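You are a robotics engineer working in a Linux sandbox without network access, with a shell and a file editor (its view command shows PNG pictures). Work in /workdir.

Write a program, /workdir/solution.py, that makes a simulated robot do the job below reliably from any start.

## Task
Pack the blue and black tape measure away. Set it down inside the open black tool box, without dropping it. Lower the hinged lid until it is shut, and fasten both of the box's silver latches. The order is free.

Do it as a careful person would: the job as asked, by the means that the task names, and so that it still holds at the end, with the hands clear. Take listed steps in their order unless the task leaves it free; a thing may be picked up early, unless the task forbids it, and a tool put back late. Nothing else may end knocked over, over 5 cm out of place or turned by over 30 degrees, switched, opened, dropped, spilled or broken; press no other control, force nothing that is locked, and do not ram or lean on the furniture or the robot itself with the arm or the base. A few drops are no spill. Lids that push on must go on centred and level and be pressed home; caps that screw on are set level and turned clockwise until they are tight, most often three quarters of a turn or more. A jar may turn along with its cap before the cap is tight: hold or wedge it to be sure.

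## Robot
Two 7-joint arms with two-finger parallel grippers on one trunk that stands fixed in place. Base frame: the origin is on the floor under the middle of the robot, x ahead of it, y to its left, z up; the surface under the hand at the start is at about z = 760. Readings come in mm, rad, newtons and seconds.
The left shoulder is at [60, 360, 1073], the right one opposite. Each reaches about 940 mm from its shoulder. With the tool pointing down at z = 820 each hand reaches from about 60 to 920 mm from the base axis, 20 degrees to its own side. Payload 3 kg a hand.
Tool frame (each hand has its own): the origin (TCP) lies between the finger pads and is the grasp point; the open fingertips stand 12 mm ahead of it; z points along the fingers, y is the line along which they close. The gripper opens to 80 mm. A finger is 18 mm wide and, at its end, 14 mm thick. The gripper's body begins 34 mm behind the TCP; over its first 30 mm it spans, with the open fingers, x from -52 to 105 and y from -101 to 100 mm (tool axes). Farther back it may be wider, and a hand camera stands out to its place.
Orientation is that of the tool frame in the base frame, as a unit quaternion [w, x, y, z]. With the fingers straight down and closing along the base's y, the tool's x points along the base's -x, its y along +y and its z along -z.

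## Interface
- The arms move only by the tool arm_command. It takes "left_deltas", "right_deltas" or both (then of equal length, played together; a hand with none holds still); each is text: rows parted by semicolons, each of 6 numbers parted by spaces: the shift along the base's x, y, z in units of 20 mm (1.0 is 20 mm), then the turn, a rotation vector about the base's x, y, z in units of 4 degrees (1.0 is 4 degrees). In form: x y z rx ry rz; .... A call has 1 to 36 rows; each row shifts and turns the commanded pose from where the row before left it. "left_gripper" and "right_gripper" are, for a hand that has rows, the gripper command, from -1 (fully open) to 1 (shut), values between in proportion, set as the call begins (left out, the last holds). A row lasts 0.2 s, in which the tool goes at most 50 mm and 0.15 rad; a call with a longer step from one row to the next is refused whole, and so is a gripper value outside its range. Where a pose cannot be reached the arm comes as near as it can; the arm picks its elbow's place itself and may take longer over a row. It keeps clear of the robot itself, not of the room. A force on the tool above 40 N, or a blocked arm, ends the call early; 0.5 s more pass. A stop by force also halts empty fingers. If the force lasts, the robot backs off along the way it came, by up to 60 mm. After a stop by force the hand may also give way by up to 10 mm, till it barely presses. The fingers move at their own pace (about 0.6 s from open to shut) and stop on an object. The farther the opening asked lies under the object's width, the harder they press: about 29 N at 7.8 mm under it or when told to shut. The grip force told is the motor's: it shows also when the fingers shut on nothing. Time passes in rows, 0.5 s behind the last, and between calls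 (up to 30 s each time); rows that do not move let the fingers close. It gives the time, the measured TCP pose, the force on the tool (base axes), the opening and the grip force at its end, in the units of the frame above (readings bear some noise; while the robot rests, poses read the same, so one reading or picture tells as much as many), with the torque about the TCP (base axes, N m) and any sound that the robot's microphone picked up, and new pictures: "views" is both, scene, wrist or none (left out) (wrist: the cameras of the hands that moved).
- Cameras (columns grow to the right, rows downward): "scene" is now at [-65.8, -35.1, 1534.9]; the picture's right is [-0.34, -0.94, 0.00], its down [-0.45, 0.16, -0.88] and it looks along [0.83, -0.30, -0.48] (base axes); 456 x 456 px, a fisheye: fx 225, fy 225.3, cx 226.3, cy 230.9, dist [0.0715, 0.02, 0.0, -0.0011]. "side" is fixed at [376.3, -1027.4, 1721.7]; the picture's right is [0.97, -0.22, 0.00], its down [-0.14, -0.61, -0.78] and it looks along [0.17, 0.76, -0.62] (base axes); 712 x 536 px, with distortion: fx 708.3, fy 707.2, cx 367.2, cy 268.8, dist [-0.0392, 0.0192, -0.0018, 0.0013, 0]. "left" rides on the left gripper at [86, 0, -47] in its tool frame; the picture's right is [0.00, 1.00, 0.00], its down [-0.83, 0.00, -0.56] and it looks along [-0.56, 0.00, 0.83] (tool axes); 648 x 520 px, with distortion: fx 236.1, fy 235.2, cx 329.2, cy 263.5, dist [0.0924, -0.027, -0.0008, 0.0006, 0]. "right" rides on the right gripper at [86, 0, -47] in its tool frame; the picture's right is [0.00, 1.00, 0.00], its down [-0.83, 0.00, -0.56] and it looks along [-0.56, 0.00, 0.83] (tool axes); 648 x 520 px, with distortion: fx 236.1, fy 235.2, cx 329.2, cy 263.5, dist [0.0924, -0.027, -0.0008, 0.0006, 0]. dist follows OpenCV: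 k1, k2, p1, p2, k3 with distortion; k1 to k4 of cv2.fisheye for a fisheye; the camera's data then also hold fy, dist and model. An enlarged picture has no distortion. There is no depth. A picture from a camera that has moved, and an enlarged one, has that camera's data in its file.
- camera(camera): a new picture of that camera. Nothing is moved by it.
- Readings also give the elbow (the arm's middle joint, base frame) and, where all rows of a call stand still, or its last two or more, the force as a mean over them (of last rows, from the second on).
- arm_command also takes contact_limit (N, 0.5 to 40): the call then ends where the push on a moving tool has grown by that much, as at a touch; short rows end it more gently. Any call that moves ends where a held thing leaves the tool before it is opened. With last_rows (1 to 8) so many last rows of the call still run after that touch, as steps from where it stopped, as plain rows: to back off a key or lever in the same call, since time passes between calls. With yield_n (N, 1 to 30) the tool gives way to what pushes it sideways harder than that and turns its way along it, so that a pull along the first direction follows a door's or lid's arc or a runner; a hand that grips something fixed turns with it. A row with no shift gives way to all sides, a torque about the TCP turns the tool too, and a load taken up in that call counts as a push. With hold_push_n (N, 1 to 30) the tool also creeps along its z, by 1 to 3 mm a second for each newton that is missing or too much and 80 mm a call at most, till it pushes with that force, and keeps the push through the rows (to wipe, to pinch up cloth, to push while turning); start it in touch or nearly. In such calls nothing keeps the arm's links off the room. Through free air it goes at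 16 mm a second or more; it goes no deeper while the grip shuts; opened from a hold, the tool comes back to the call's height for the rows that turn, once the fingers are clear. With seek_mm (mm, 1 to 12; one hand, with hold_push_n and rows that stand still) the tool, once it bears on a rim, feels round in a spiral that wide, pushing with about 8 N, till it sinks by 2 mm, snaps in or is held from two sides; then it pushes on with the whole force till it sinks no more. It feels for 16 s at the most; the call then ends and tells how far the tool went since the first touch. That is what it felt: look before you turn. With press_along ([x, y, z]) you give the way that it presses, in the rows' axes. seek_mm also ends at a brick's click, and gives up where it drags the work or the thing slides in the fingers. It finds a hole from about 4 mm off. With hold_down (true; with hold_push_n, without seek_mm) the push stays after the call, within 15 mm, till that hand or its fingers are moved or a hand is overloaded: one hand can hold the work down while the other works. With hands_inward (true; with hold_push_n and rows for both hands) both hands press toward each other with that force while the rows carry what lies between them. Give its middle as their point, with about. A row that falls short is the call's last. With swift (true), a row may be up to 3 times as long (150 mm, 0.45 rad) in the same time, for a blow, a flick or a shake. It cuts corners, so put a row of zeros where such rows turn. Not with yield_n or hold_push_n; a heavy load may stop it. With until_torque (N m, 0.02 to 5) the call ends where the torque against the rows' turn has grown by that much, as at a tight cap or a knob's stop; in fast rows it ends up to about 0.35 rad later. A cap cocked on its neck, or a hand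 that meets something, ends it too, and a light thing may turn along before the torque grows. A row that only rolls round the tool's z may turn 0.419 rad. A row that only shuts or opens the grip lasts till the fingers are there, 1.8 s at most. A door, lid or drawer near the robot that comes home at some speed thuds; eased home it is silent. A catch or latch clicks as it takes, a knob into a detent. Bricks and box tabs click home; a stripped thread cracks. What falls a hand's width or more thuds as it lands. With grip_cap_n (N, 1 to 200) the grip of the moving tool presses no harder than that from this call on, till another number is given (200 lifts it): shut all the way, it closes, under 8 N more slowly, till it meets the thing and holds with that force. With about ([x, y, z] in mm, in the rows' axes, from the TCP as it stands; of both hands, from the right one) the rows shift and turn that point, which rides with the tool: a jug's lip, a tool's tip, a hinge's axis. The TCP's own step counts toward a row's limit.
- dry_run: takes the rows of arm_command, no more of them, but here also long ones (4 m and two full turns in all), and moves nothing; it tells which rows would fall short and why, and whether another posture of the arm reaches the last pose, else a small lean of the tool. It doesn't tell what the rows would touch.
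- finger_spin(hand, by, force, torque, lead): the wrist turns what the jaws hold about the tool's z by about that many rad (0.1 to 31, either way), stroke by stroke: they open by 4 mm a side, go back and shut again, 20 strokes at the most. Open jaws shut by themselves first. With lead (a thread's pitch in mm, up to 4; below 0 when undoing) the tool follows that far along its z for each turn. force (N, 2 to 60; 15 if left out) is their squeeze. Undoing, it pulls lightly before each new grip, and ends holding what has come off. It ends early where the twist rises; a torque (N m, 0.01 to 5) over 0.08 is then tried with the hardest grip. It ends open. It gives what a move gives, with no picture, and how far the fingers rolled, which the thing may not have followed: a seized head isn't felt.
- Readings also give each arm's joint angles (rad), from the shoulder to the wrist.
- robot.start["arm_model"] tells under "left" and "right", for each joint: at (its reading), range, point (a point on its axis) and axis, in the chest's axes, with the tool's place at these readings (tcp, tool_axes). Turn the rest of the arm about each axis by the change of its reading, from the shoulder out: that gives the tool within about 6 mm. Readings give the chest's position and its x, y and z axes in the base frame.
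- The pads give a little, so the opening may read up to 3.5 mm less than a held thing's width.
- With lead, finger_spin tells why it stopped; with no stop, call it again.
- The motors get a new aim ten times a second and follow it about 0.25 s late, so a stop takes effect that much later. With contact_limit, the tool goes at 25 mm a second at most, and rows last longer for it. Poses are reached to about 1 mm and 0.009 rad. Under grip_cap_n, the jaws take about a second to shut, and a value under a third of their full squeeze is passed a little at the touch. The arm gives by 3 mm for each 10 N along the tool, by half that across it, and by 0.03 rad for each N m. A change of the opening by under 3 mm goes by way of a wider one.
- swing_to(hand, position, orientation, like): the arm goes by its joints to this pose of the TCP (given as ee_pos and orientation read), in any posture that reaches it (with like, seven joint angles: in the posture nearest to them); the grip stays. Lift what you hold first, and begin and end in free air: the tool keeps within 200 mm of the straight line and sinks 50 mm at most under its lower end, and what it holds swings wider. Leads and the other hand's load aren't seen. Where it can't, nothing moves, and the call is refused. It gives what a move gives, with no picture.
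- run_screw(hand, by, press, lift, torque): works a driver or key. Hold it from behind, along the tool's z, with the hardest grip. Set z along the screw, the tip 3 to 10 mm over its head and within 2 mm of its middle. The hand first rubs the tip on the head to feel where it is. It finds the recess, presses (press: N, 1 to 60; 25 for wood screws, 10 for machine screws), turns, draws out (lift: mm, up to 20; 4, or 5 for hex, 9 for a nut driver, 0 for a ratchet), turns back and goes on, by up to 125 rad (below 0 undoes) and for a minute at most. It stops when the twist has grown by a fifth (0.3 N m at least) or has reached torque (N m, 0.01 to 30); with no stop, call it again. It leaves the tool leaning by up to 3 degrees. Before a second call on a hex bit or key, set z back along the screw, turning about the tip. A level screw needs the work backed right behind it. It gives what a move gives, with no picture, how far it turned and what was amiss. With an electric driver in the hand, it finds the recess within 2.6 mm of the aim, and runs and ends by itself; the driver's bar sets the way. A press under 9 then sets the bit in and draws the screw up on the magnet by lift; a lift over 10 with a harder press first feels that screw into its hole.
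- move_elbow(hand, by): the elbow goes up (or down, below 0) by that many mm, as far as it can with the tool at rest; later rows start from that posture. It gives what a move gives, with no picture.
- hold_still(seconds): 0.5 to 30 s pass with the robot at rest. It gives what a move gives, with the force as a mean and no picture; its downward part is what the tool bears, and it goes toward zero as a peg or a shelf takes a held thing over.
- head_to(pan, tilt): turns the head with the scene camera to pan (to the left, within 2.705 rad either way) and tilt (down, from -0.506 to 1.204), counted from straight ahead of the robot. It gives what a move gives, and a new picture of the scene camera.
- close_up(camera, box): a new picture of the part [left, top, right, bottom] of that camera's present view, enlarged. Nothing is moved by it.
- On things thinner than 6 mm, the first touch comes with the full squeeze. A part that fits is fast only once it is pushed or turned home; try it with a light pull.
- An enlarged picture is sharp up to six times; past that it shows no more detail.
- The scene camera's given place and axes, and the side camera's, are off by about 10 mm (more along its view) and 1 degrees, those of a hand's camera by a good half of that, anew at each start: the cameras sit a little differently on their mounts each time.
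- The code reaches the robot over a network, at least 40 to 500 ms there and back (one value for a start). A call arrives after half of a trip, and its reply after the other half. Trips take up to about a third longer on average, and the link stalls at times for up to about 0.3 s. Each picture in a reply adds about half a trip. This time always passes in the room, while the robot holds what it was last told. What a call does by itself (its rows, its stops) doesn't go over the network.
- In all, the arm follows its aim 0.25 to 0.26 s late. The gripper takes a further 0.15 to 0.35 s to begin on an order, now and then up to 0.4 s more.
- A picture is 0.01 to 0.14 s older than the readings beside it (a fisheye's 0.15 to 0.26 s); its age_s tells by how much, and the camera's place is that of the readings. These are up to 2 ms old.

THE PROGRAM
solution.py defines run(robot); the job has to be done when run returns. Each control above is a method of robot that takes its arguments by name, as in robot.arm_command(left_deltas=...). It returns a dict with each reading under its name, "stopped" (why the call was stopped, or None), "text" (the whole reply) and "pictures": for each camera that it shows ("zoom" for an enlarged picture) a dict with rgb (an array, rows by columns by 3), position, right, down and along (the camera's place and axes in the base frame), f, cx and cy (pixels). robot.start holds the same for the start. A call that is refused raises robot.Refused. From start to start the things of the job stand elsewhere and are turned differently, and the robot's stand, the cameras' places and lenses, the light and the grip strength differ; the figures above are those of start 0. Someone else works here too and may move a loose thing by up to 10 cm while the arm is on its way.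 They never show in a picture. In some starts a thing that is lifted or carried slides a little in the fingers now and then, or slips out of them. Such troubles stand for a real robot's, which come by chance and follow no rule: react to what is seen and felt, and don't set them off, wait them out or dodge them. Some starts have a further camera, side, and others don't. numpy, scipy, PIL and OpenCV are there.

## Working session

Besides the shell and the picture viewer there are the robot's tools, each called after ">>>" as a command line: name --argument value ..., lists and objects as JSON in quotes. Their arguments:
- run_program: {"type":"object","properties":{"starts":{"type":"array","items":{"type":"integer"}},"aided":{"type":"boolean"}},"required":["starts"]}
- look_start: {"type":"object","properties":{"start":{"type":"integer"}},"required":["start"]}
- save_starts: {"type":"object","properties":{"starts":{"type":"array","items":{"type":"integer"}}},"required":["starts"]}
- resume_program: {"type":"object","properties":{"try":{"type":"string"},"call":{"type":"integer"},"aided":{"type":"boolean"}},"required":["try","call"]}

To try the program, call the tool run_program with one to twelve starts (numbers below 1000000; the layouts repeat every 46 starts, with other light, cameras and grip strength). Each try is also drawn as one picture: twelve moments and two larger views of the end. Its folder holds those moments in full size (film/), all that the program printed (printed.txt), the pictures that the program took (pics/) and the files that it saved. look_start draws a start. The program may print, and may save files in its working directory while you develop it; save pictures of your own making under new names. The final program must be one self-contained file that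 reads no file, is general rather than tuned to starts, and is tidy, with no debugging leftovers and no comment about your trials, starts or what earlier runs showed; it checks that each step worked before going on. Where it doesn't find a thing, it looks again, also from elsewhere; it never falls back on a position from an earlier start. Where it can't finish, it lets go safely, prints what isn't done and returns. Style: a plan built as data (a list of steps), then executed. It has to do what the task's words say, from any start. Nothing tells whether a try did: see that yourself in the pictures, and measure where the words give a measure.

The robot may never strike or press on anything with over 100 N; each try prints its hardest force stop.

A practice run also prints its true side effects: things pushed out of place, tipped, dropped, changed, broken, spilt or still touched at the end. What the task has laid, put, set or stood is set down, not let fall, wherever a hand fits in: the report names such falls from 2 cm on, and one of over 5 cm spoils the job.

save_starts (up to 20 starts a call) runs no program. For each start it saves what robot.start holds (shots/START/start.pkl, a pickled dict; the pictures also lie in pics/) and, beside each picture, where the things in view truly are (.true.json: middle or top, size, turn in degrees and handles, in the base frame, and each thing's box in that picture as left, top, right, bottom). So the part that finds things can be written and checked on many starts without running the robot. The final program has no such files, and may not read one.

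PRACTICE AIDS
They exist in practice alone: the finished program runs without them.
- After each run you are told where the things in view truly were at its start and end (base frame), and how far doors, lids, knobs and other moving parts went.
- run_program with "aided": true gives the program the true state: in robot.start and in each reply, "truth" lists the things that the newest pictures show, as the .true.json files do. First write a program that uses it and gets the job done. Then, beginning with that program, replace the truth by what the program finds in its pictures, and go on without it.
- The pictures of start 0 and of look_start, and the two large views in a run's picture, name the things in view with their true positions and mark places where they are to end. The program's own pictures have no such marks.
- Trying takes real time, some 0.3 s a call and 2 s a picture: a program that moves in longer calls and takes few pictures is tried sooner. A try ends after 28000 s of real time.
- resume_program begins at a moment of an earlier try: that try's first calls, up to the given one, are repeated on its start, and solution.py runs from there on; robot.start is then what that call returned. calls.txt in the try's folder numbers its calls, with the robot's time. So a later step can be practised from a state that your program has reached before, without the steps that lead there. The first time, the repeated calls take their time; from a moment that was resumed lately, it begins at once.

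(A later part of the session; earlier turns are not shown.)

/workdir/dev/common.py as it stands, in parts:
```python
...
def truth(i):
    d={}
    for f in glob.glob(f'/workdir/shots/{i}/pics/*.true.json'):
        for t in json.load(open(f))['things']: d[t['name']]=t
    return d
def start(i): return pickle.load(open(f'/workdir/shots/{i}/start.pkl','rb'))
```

View /workdir/dev/out/m_right0.png

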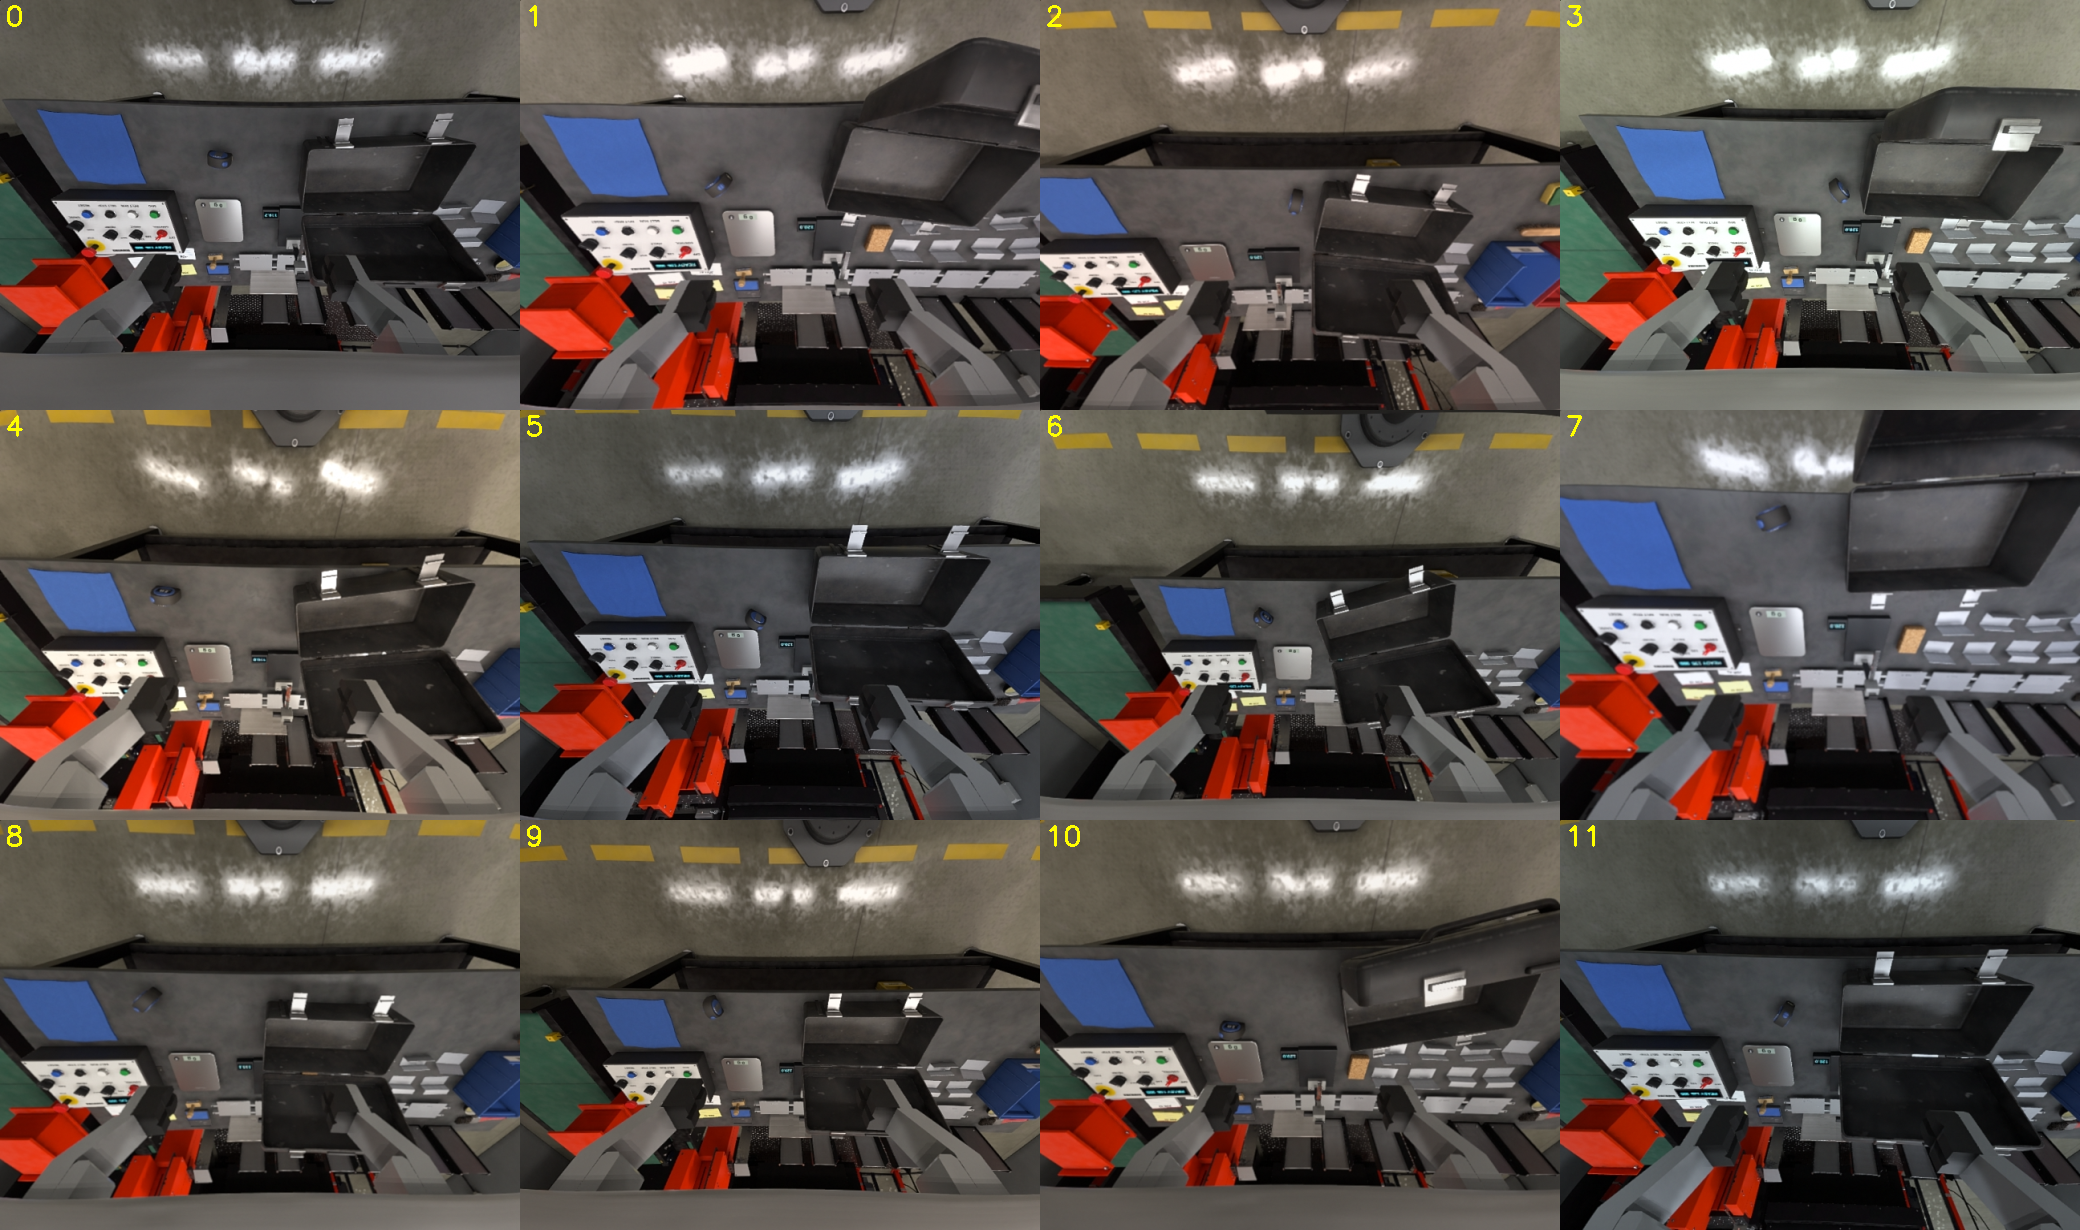

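View /workdir/dev/out/m_side0.png

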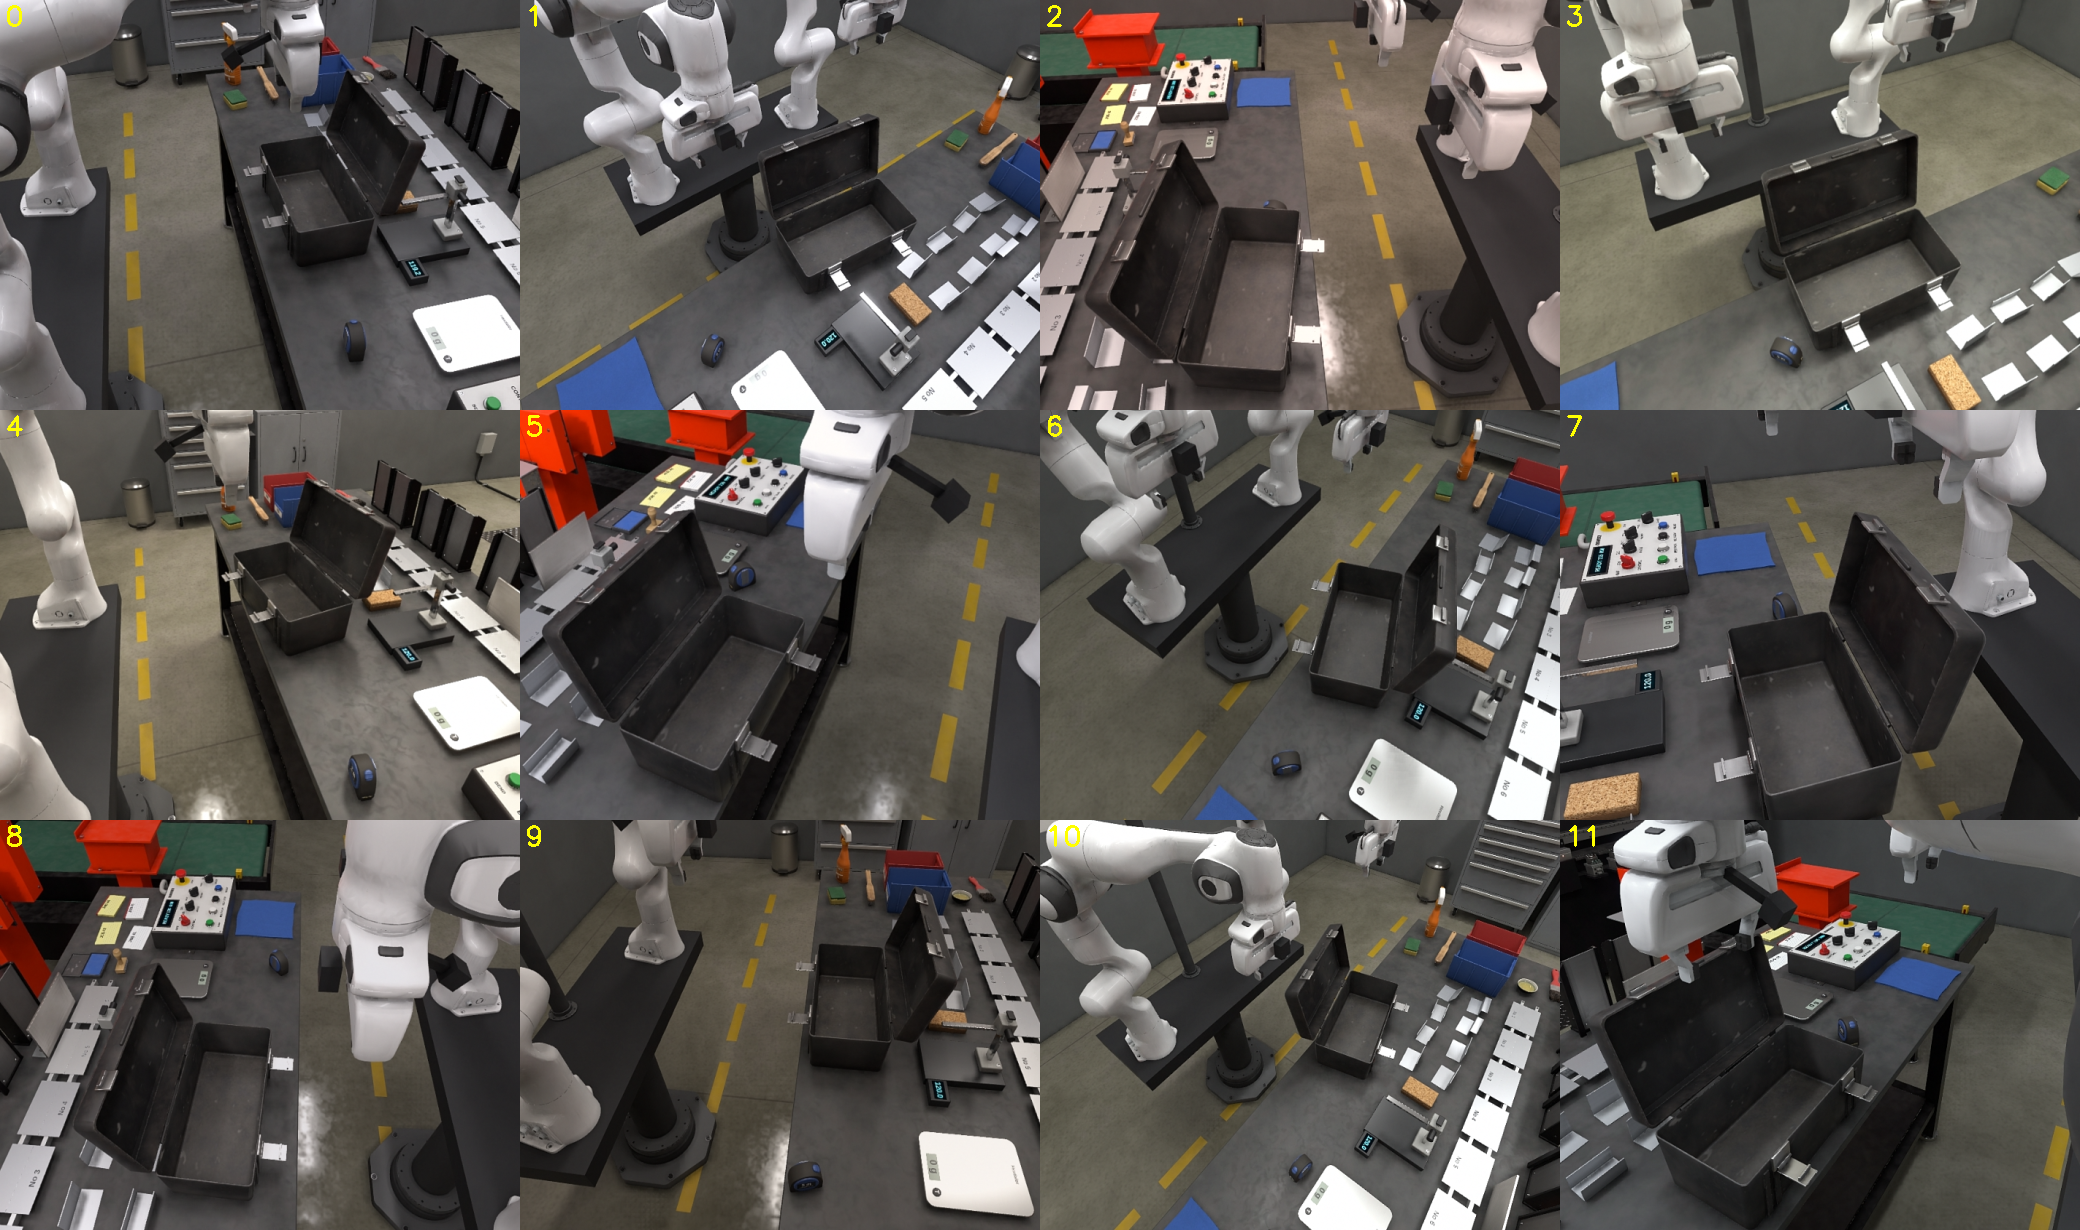

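View /workdir/dev/out/m_right1.png

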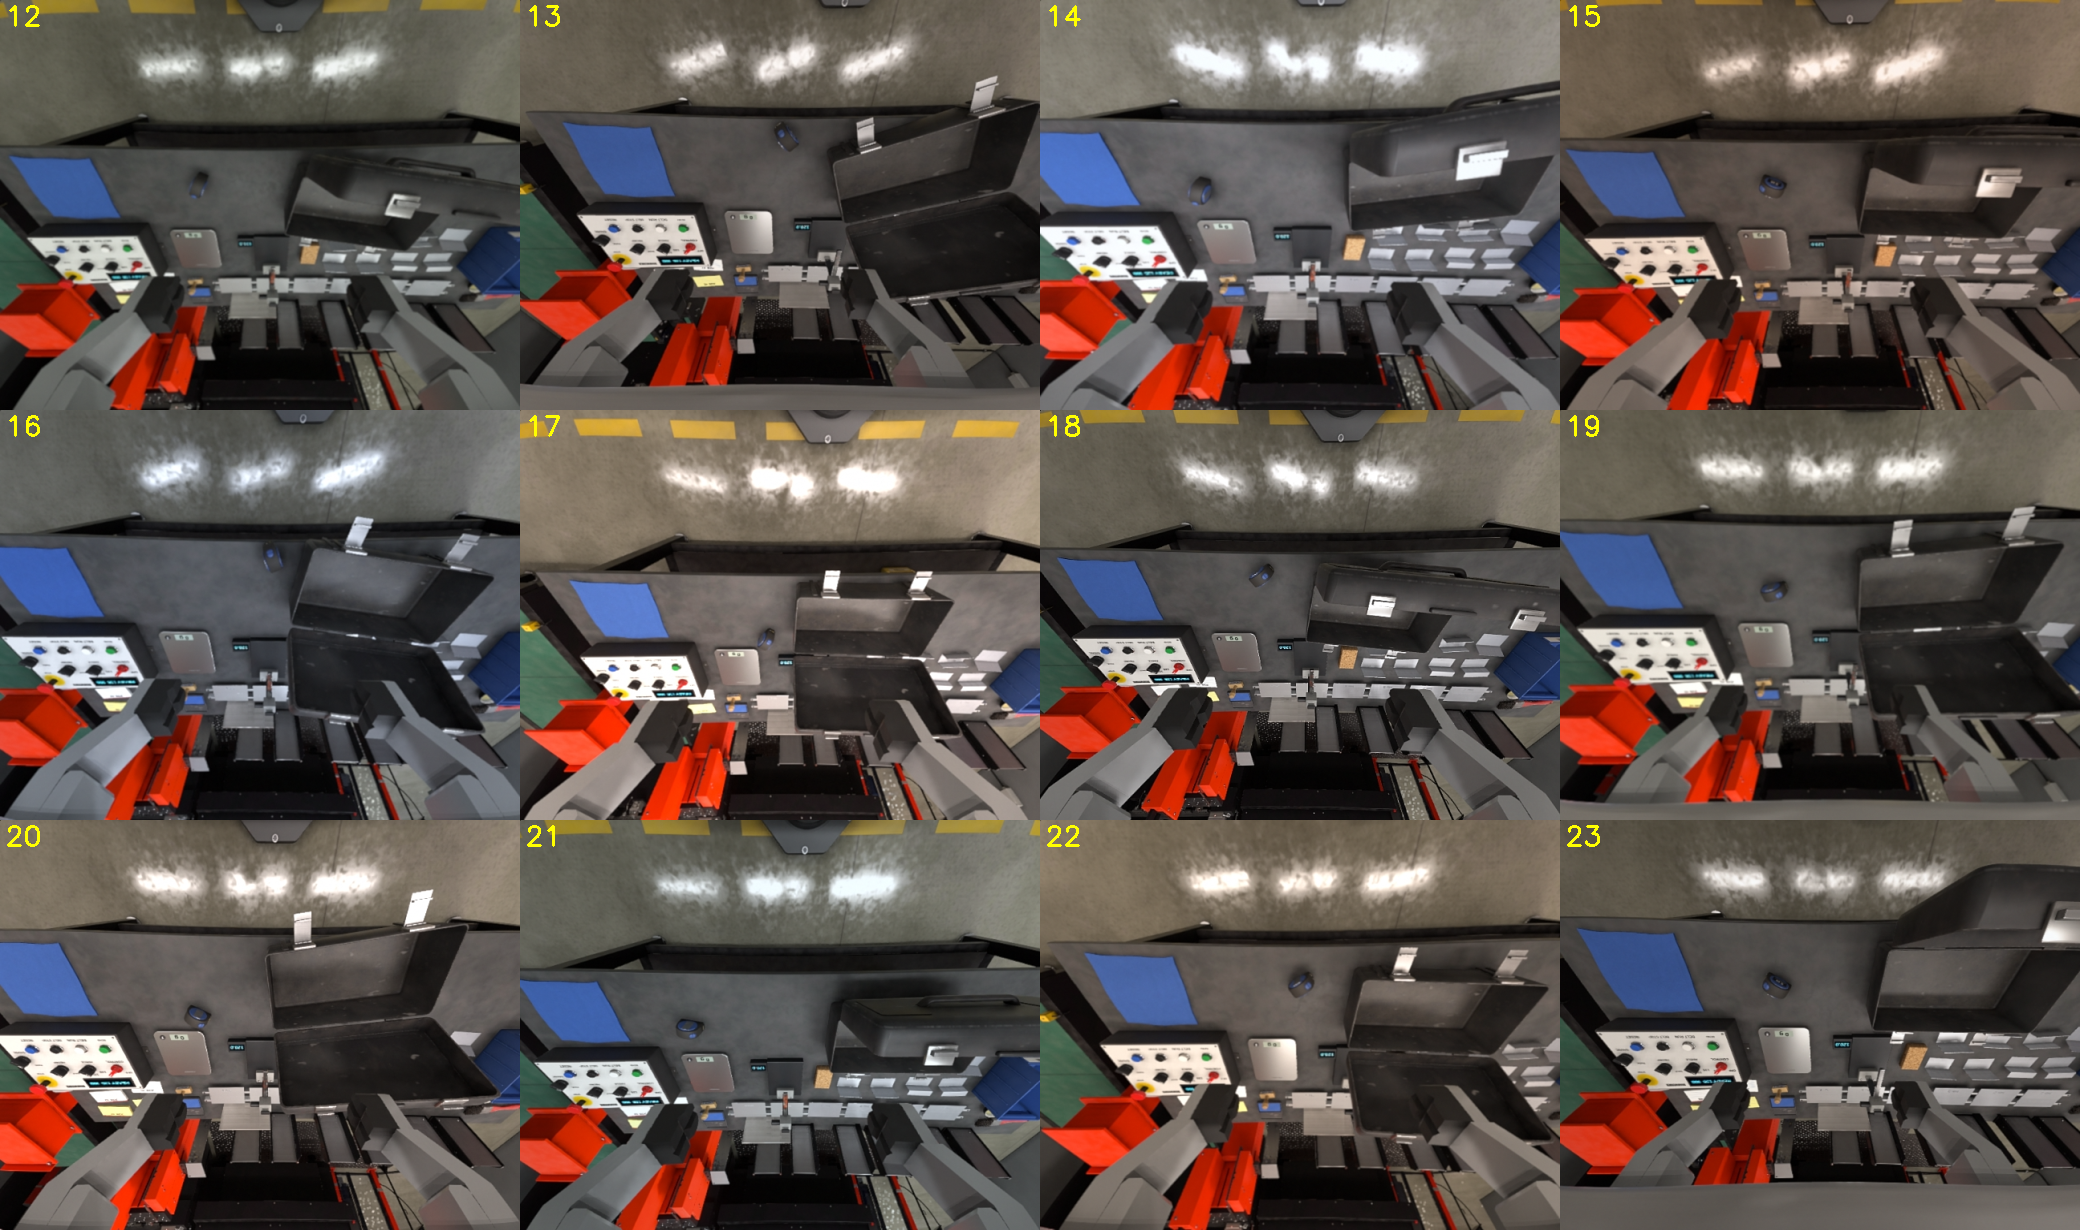

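View /workdir/dev/out/m_side2.png

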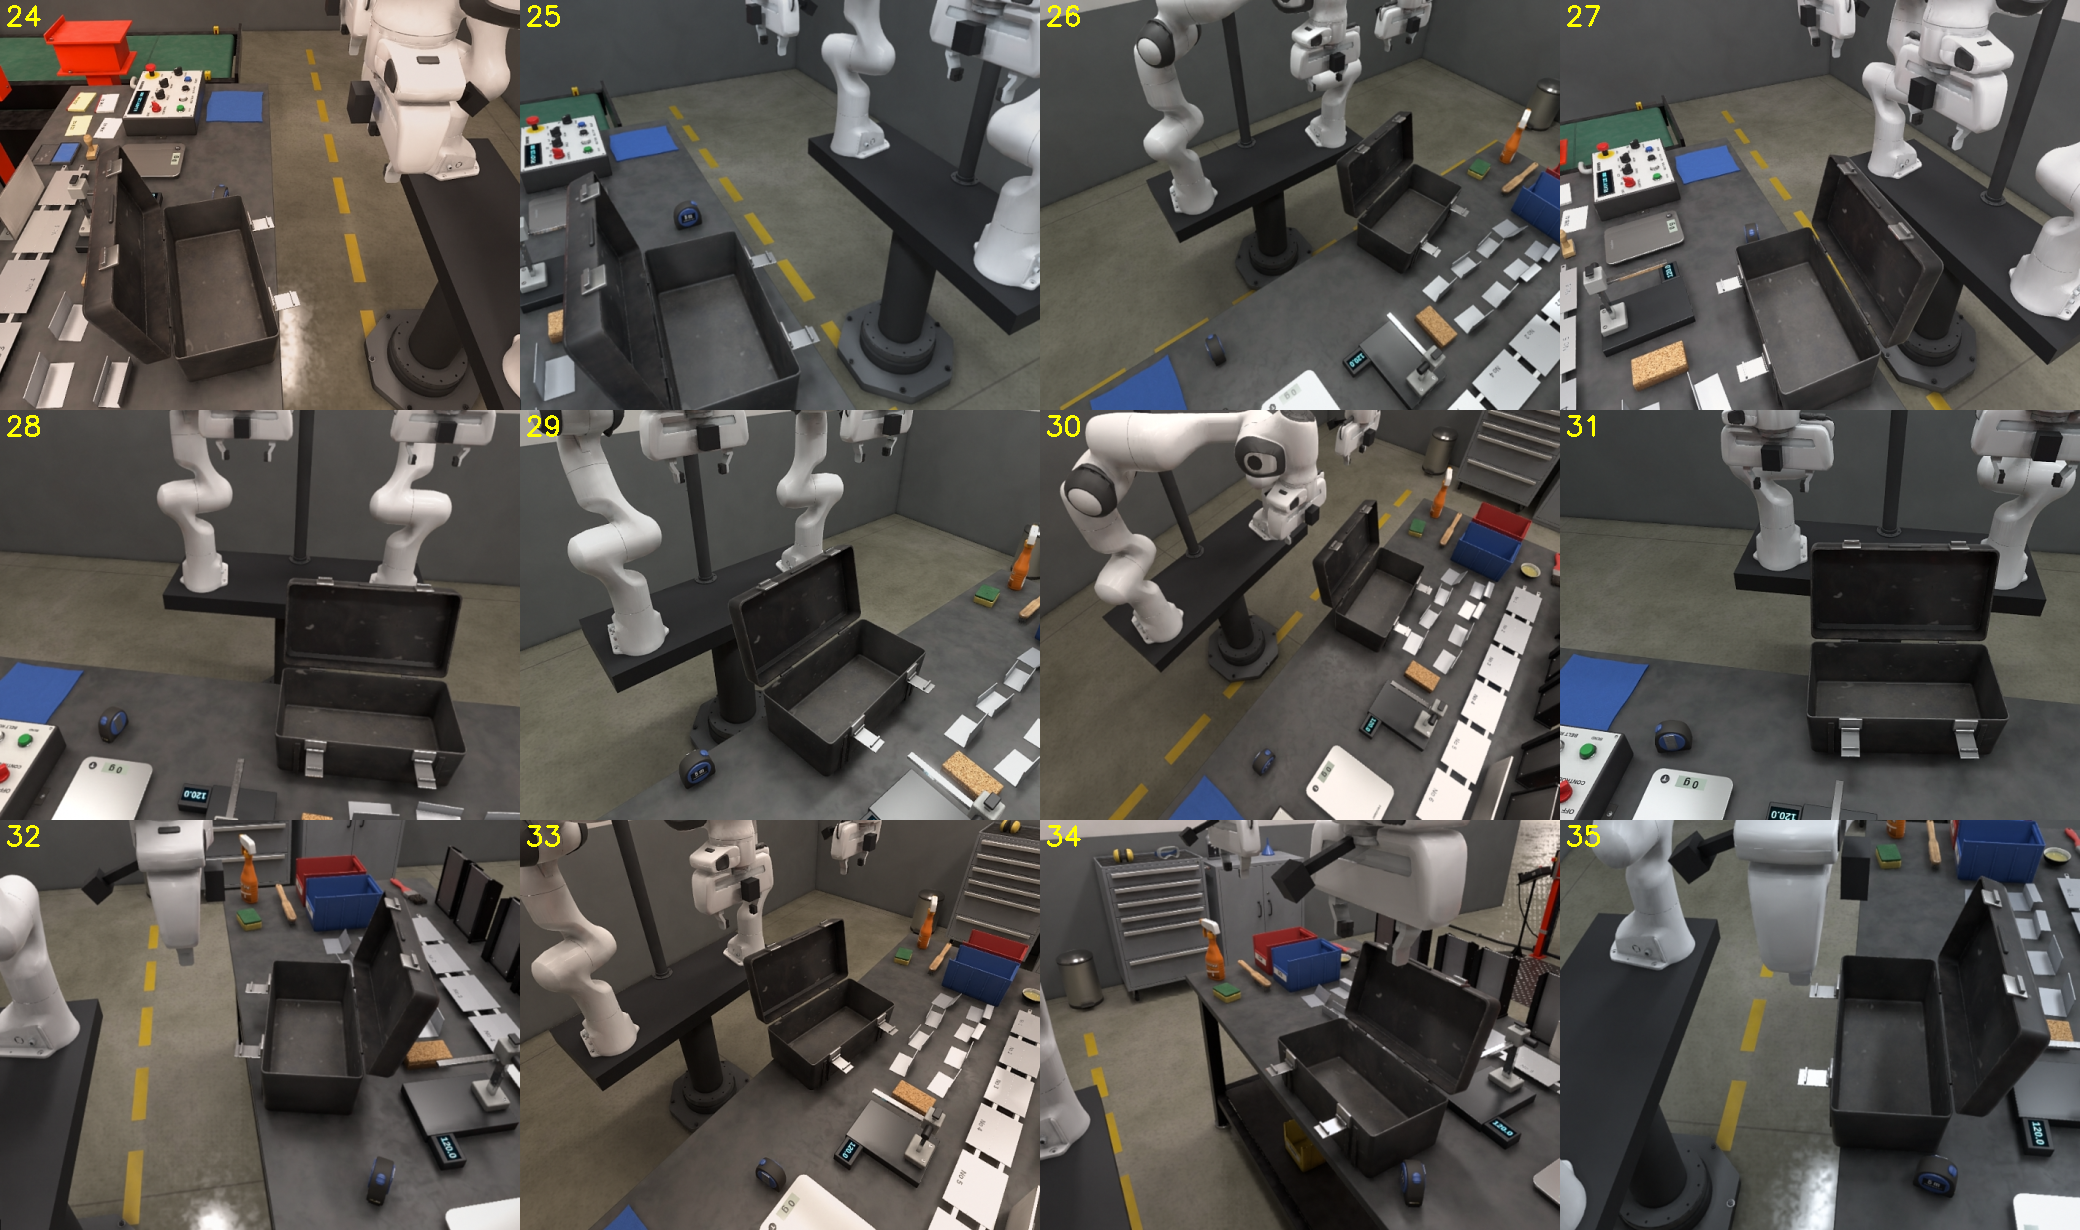

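```bash
cd /workdir; cat > dev/base.py <<'E'
import numpy as np, cv2, pickle
from scipy.spatial.transform import Rotation as Rot
def quat_R(q): return Rot.from_quat([q[1],q[2],q[3],q[0]]).as_matrix()
def R_quat(R):
    x,y,z,w=Rot.from_matrix(R).as_quat(); return [float(w),float(x),float(y),float(z)]
def unit(v):
    v=np.asarray(v,float); return v/np.linalg.norm(v)
def rot(axis,deg): return Rot.from_rotvec(unit(axis)*np.radians(deg)).as_matrix()
DOWN=np.diag([-1.,1,-1])
Z=np.array([0,0,1.])
class Bot:
    def __init__(s,robot): s.r=robot; s.last=robot.start
    def pose(s,h): return np.array(s.last[h+'_ee_pos']),quat_R(s.last[h+'_orientation'])
    def rows(s,h,poses,step=40,turn=7):
        p,R=s.pose(h); out=[]
        for p2,R2 in poses:
            d=np.array(p2)-p; w=Rot.from_matrix(R2@R.T).as_rotvec(degrees=True)
            n=int(max(1,np.ceil(np.linalg.norm(d)/step),np.ceil(np.linalg.norm(w)/turn)))
            out+=[np.r_[d/20/n,w/4/n]]*n; p,R=np.array(p2),R2
        return out
    def play(s,h,rows,**kw):
        for i in range(0,len(rows),36):
            t=';'.join(' '.join('%.4f'%x for x in r) for r in rows[i:i+36])
            s.last=s.r.arm_command(**{h+'_deltas':t},**kw)
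            if s.last['stopped']: break
        return s.last
    def go(s,h,poses,step=40,turn=7,grip=None,**kw):
        if grip is not None: kw[h+'_gripper']=grip
        r=s.play(h,s.rows(h,poses,step,turn),**kw)
        p,R=s.pose(h)
        print(h,'t',r['time_s'],'p',p,'err',np.round(p-poses[-1][0],1),np.round(Rot.from_matrix(R@poses[-1][1].T).magnitude()*57.3,1),'F',r[h+'_wrist_force'],'open',r[h+'_opening'],'q',r[h+'_joint angles'],'stop',r['stopped'],r.get('sound'))
        return r
def boxframe(truth):
    t={x['name']:x for x in truth}; b=t['tool box']; y=np.radians(b['yaw'])
    v=np.array([np.cos(y),np.sin(y),0]); u=np.cross(v,Z)
    return np.array(b['centre'])*[1,1,0],u,v,t
def lookpose(cam,target,up=Z):
    a=unit(np.array(target)-cam); r=unit(np.cross(up,a)); d=np.cross(a,r)
    C=np.array([r,d,a]).T; T=np.array([[0,1,0],[-.8268,0,-.5625],[-.5625,0,.8268]]).T
    R=C@T.T
    return cam-R@[86,0,-47],R
E
cat dev/base.py > solution.py; cat >> solution.py <<'E'
def run(robot):
    b=Bot(robot); print(robot.start['truth'])
    tr=robot.start['truth']; tr=tr['things'] if isinstance(tr,dict) else tr
    C,u,v,t=boxframe(tr); print(C,u,v)
    P=lambda a,c,z:C+a*u+c*v+z*Z
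    for cam,tg in [(P(40,420,1150),P(-60,200,900)),(P(-60,480,1010),P(-80,200,930)),(P(150,330,960),P(130,112,860)),(P(260,112,1000),P(130,112,860)),(P(0,112,1220),P(-170,112,1080))]:
        p,R=lookpose(cam,tg)
        r=b.go('right',[(p,R)],views='wrist')
        print(r['text'])
        z=robot.close_up(camera='right',box=[204,153,454,353])
        print({k:v for k,v in z['pictures']['zoom'].items() if k!='rgb'}, z['time_s'])
E
python3 -c "
import sys; sys.path.insert(0,'dev')
from base import *; from common import *
C,u,v,t=boxframe(truth(0).values()); print(C,u,v)
P=lambda a,c,z:C+a*u+c*v+z*Z
for cam,tg in [(P(40,420,1150),P(-60,200,900)),(P(-60,480,1010),P(-80,200,930)),(P(150,330,960),P(130,112,860)),(P(260,112,1000),P(130,112,860)),(P(0,112,1220),P(-170,112,1080))]:
    p,R=lookpose(cam,tg); print(p.round(),R[:,2].round(2),R[:,0].round(2))
"
```

```text
[749.  85.   0.] [-0.99939083 -0.0348995   0.        ] [ 0.0348995  -0.99939083  0.        ]
[ 759. -250. 1118.] [ 0.06  0.16 -0.99] [-0.38 -0.91 -0.17]
[ 829. -297. 1029.] [ 0.02  0.64 -0.77] [-0.03 -0.77 -0.64]
[ 616. -152.  964.] [ 0.03  0.52 -0.86] [-0.05 -0.85 -0.52]
[585. -33. 966.] [ 0.15  0.01 -0.99] [-0.99 -0.03 -0.15]
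[ 849.  -24. 1199.] [ 0.28  0.01 -0.96] [-0.96 -0.03 -0.28]
```

>>> run_program --starts '[0]' --aided true

```text
start 0: the program crashed; ended at 3 s after 2 calls; force stops 0; side effects: none; picture: runs/005_start0/film.png
truly, at the start (base frame, mm): tape measure middle [712.0, -370.0, 793.0], turned 82.0 degrees; tool box middle [749.0, 85.0, 821.0], turned -88.0 degrees; tool box lid middle [924.0, 90.0, 978.0], turned to 105.0 degrees (shut 0.0, open 105.0); left tool box latch middle [611.0, 194.0, 855.0], turned to 90.0 degrees (shut 0.0, open 90.0); right tool box latch middle [617.0, -30.0, 855.0], turned to 90.0 degrees (shut 0.0, open 90.0)
truly, at the end (base frame, mm): tape measure middle [712.0, -370.0, 793.0], turned 82.0 degrees; tool box middle [749.0, 85.0, 821.0], turned -88.0 degrees; tool box lid middle [924.0, 90.0, 978.0], turned to 105.0 degrees (shut 0.0, open 105.0); left tool box latch middle [611.0, 194.0, 855.0], turned to 90.0 degrees (shut 0.0, open 90.0); right tool box latch middle [617.0, -30.0, 855.0], turned to 90.0 degrees (shut 0.0, open 90.0); gauge slider middle [1057.0, -104.0, 919.0], slid to 0.8 (shut 0.0, open 98.0); parts scale tare button middle [894.0, -455.0, 779.0], slid to -0.0 (shut 0.0, open 2.0); parts scale middle [980.0, -400.0, 769.0], turned -90.0 degrees; height gauge middle [1008.0, -133.0, 858.0], turned -90.0 degrees
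truly, parts that move: tool box lid turns from 0 (shut) to 105 (open) degrees: 105 at the start, 105 to 105 on the way, 105 at the end; left tool box latch turns from 0 (shut) to 90 (open) degrees: 90 at the start, 90 to 90 on the way, 90 at the end; right tool box latch turns from 0 (shut) to 90 (open) degrees: 90 at the start, 90 to 90 on the way, 90 at the end; gauge slider slides from 0 (shut) to 98 (open) mm: 0.8 at the start, 0.8 to 0.8 on the way, 0.8 at the end; parts scale tare button slides from 0 (shut) to 2 (open) mm: -0 at the start, -0 to -0 on the way, -0 at the end
[{'name': 'tape measure', 'centre': [712.0, -370.0, 793.0], 'size': [72.0, 32.0, 67.0], 'yaw': 82.0, 'tilt': 1, 'foot_top_z': [760.0, 827.0]}, {'name': 'tool box', 'centre': [749.0, 85.0, 821.0], 'size': [400.0, 208.0, 123.0], 'yaw': -88.0, 'tilt': 0, 'foot_top_z': [760.0, 883.0]}, {'name': 'tool box lid', 'centre': [924.0, 90.0, 978.0], 'handles': [[916.0, 90.0, 1089.0]], 'moves': 'turns', 'axis': [-0.03, 1.0, 0.0], 'pivot': [855.0, 88.0, 884.0], 'now': 105.0, 'shut_open': [0.0, 105.0]}, {'name': 'left tool box latch', 'centre': [611.0, 194.0, 855.0], 'handles': [[585.0, 193.0, 853.0]], 'moves': 'turns', 'axis': [0.03, -1.0, 0.0], 'pivot': [634.0, 194.0, 861.0], 'now': 90.0, 'shut_open': [0.0, 90.0]}, {'name': 'right tool box latch', 'centre': [617.0, -30.0, 855.0], 'handles': [[591.0, -31.0, 853.0]], 'moves': 'turns', 'axis': [0.03, -1.0, 0.0], 'pivot': [640.0, -30.0, 861.0], 'now': 90.0, 'shut_open': [0.0, 90.0]}]
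[749.  85.   0.] [-0.99939083 -0.0348995   0.        ] [ 0.0348995  -0.99939083  0.        ]
right t 2.8 p [ 757.7 -252.1 1118.5] err [-1.4 -1.7  0.2] 0.1 F [-0.1, -0.1, -0.5] open 79.9 q [0.009, 0.44, 0.14, 1.368, 0.094, 1.255, -1.073] stop None None
time_s: 2.8
left_ee_pos: [608.2, 277.7, 1296.1]
left_orientation: [0.0, 0.0, 1.0, 0.0]
left_wrist_force: [-0.4, 0.1, -0.2]
left_ft_torque: [0.01, 0.0, -0.04]
left_opening: 80.0
left_grip_force: 0.0
left_joint angles: [0.061, 0.028, 0.091, 1.454, -0.003, 1.66, 0.15]
left_elbow: [149.1, 344.6, 1385.6]
right_ee_pos: [757.7, -252.1, 1118.5]
right_orientation: [0.07, -0.554, 0.828, 0.048]
right_wrist_force: [-0.1, -0.1, -0.5]
right_ft_torque: [-0.04, -0.01, 0.02]
right_opening: 79.9
right_grip_force: 0.1
right_joint angles: [0.009, 0.44, 0.14, 1.368, 0.094, 1.255, -1.073]
right_elbow: [267.9, -350.5, 1325.3]
right joints allow a turn about the tool's z of: [3.316, -2.618]
chest position: [-0.3, 0.1, 1073.0]
chest axes: [[1.0, 0.0, 0.0001], [0.0, 1.0, -0.0001], [-0.0001, 0.0001, 1.0]]
head pan, tilt: [-0.344, 0.497]
Traceback (most recent call last):
  File "solution.py", line 52, in run
    print({k:v for k,v in z['pictures']['zoom'].items() if k!='rgb'}, z['time_s'])
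                                                                      ~^^^^^^^^^^
KeyError: 'time_s'
```

```bash
cd /workdir; sed -i "s/, z\['time_s'\])/, list(z))/; s/        print(r\['text'\])//" solution.py; ls runs/005_start0 runs/005_start0/*; cat runs/005_start0/calls.txt
```

```text
runs/005_start0/calls.txt
runs/005_start0/film.png
runs/005_start0/printed.txt
runs/005_start0/solution.py

runs/005_start0:
calls.txt
film
film.png
pics
printed.txt
solution.py

runs/005_start0/film:
00_0s.png
01_0s.png
02_0s.png
03_0s.png
04_0s.png
05_0s.png
06_3s.png
07_3s.png
08_3s.png
09_3s.png
10_3s.png
11_3s.png

runs/005_start0/pics:
000_left.json
000_left.png
000_right.json
000_right.png
000_scene.json
000_scene.png
000_side.json
000_side.png
001_right.json
001_right.png
002_zoom.json
002_zoom.png
1 2.8 s arm_command
2 2.9 s close_up
```

>>> run_program --starts '[0]' --aided true

```text
start 0: the program ran to its end; ended at 13 s after 10 calls; force stops 0; side effects: none; picture: runs/006_start0/film.png
truly, at the start (base frame, mm): tape measure middle [712.0, -370.0, 793.0], turned 82.0 degrees; tool box middle [749.0, 85.0, 821.0], turned -88.0 degrees; tool box lid middle [924.0, 90.0, 978.0], turned to 105.0 degrees (shut 0.0, open 105.0); left tool box latch middle [611.0, 194.0, 855.0], turned to 90.0 degrees (shut 0.0, open 90.0); right tool box latch middle [617.0, -30.0, 855.0], turned to 90.0 degrees (shut 0.0, open 90.0)
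truly, at the end (base frame, mm): tape measure middle [712.0, -370.0, 793.0], turned 82.0 degrees; tool box middle [749.0, 85.0, 821.0], turned -88.0 degrees; tool box lid middle [924.0, 90.0, 978.0], turned to 105.0 degrees (shut 0.0, open 105.0); left tool box latch middle [611.0, 194.0, 855.0], turned to 90.0 degrees (shut 0.0, open 90.0); right tool box latch middle [617.0, -30.0, 855.0], turned to 90.0 degrees (shut 0.0, open 90.0); gauge slider middle [1057.0, -104.0, 919.0], slid to 0.8 (shut 0.0, open 98.0); sanding block middle [1000.0, 55.0, 775.0], turned -2.0 degrees; height gauge middle [1008.0, -133.0, 858.0], turned -90.0 degrees; angle bracket middle [918.0, 170.0, 787.0], turned -87.0 degrees
truly, parts that move: tool box lid turns from 0 (shut) to 105 (open) degrees: 105 at the start, 105 to 105 on the way, 105 at the end; left tool box latch turns from 0 (shut) to 90 (open) degrees: 90 at the start, 90 to 90 on the way, 90 at the end; right tool box latch turns from 0 (shut) to 90 (open) degrees: 90 at the start, 90 to 90 on the way, 90 at the end; gauge slider slides from 0 (shut) to 98 (open) mm: 0.8 at the start, 0.8 to 0.8 on the way, 0.8 at the end; parts scale tare button slides from 0 (shut) to 2 (open) mm: -0 at the start, -0 to -0 on the way, -0 at the end; bend key slides from 0 (shut) to 5 (open) mm: -0 at the start, -0 to -0 on the way, -0 at the end; control switch turns from -45 (shut) to 45 (open) degrees: 45 at the start, 45 to 45 on the way, 45 at the end
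85.   0.] [-0.99939083 -0.0348995   0.        ] [ 0.0348995  -0.99939083  0.        ]
right t 2.7 p [ 757.9 -252.  1118.5] err [-1.2 -1.6  0.2] 0.2 F [0.0, 0.1, -0.4] open 79.9 q [0.009, 0.438, 0.14, 1.372, 0.094, 1.25, -1.075] stop None None
{'position': array([ 723.2, -337.5, 1150.3]), 'right': array([-0.9248,  0.3805, -0.0022]), 'down': array([0.2719, 0.665 , 0.6956]), 'along': array([ 0.2661,  0.6426, -0.7184]), 'f': 621.0, 'cx': 324.7, 'cy': 286.0, 'age_s': 0.031} ['stopped', 'text', '2.63 times; it has an f, cx and cy of its own', 'truth', 'pictures']
right t 4.8 p [ 831.  -296.3 1029.9] err [1.8 0.2 0.9] 0.2 F [-0.3, 0.0, -0.7] open 79.9 q [-0.258, 0.855, 0.33, 1.021, 0.464, 1.321, -1.693] stop None None
{'position': array([ 827.5, -391.8, 1011.9]), 'right': array([-9.992e-01,  3.990e-02,  1.000e-04]), 'down': array([0.011 , 0.2753, 0.9613]), 'along': array([ 0.0383,  0.9605, -0.2756]), 'f': 621.0, 'cx': 324.7, 'cy': 286.0, 'age_s': 0.033} ['stopped', 'text', '2.63 times; it has an f, cx and cy of its own', 'truth', 'pictures']
right t 7.0 p [ 614.5 -153.8  961.5] err [-1.6 -1.5 -2.9] 0.2 F [0.0, -0.3, -0.4] open 79.9 q [-0.18, 0.243, 0.459, 2.147, 0.654, 0.705, -1.749] stop None None
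{'position': array([ 609. , -250.8,  958.7]), 'right': array([-9.984e-01,  5.610e-02, -8.000e-04]), 'down': array([0.0228, 0.417 , 0.9087]), 'along': array([ 0.0512,  0.9072, -0.4176]), 'f': 621.0, 'cx': 324.7, 'cy': 286.0, 'age_s': 0.032} ['stopped', 'text', '2.63 times; it has an f, cx and cy of its own', 'truth', 'pictures']
right t 10.3 p [585.7 -31.  967.9] err [0.6 1.8 1.4] 0.4 F [-0.8, 0.1, -0.3] open 79.9 q [0.473, 0.271, 0.103, 2.03, -0.162, 0.71, 0.653] stop None None
{'position': array([ 493.7,  -33.5, 1001.6]), 'right': array([-0.0361,  0.9993,  0.0025]), 'down': array([0.7274, 0.0246, 0.6858]), 'along': array([ 0.6853,  0.0266, -0.7278]), 'f': 621.0, 'cx': 324.7, 'cy': 286.0, 'age_s': 0.033} ['stopped', 'text', '2.63 times; it has an f, cx and cy of its own', 'truth', 'pictures']
right t 13.0 p [ 792.3  -22.9 1148. ] err [-56.3   0.7 -51. ] 2.0 F [0.6, -0.1, -0.6] open 79.9 q [0.442, 0.958, 0.045, 0.457, -0.134, 1.494, 0.422] stop None None
{'position': array([ 697.8,  -26. , 1173.8]), 'right': array([-0.0363,  0.9993,  0.0065]), 'down': array([0.6596, 0.0191, 0.7514]), 'along': array([ 0.7508,  0.0316, -0.6598]), 'f': 621.0, 'cx': 324.7, 'cy': 286.0, 'age_s': 0.046} ['stopped', 'text', '2.63 times; it has an f, cx and cy of its own', 'truth', 'pictures']
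```

```bash
cd /workdir; cat > dev/mont.py <<'E'
import sys,cv2,numpy as np,os
out=sys.argv[1]; cols=int(sys.argv[2]); w=int(sys.argv[3]); g=float(os.environ.get('G',1))
ims=[]
for f in sys.argv[4:]:
    im=cv2.imread(f); 
    im=(255*(im/255.)**g).astype(np.uint8)
    h=int(w*.8); s=min(w/im.shape[1],h/im.shape[0]); im=cv2.resize(im,None,fx=s,fy=s,interpolation=cv2.INTER_AREA if s<1 else cv2.INTER_CUBIC)
    c=np.zeros((h,w,3),np.uint8); c[:im.shape[0],:im.shape[1]]=im[:h,:w]
    cv2.putText(c,'/'.join(f.split('/')[-3::2])[-28:],(3,14),0,.45,(0,255,255),1); ims.append(c)
while len(ims)%cols: ims.append(ims[0]*0)
cv2.imwrite(out,np.vstack([np.hstack(ims[i:i+cols]) for i in range(0,len(ims),cols)]))
E
G=0.6 python3 dev/mont.py dev/out/a.png 3 648 runs/006_start0/pics/00[1-9]*.png
```

```text
(no output)
```

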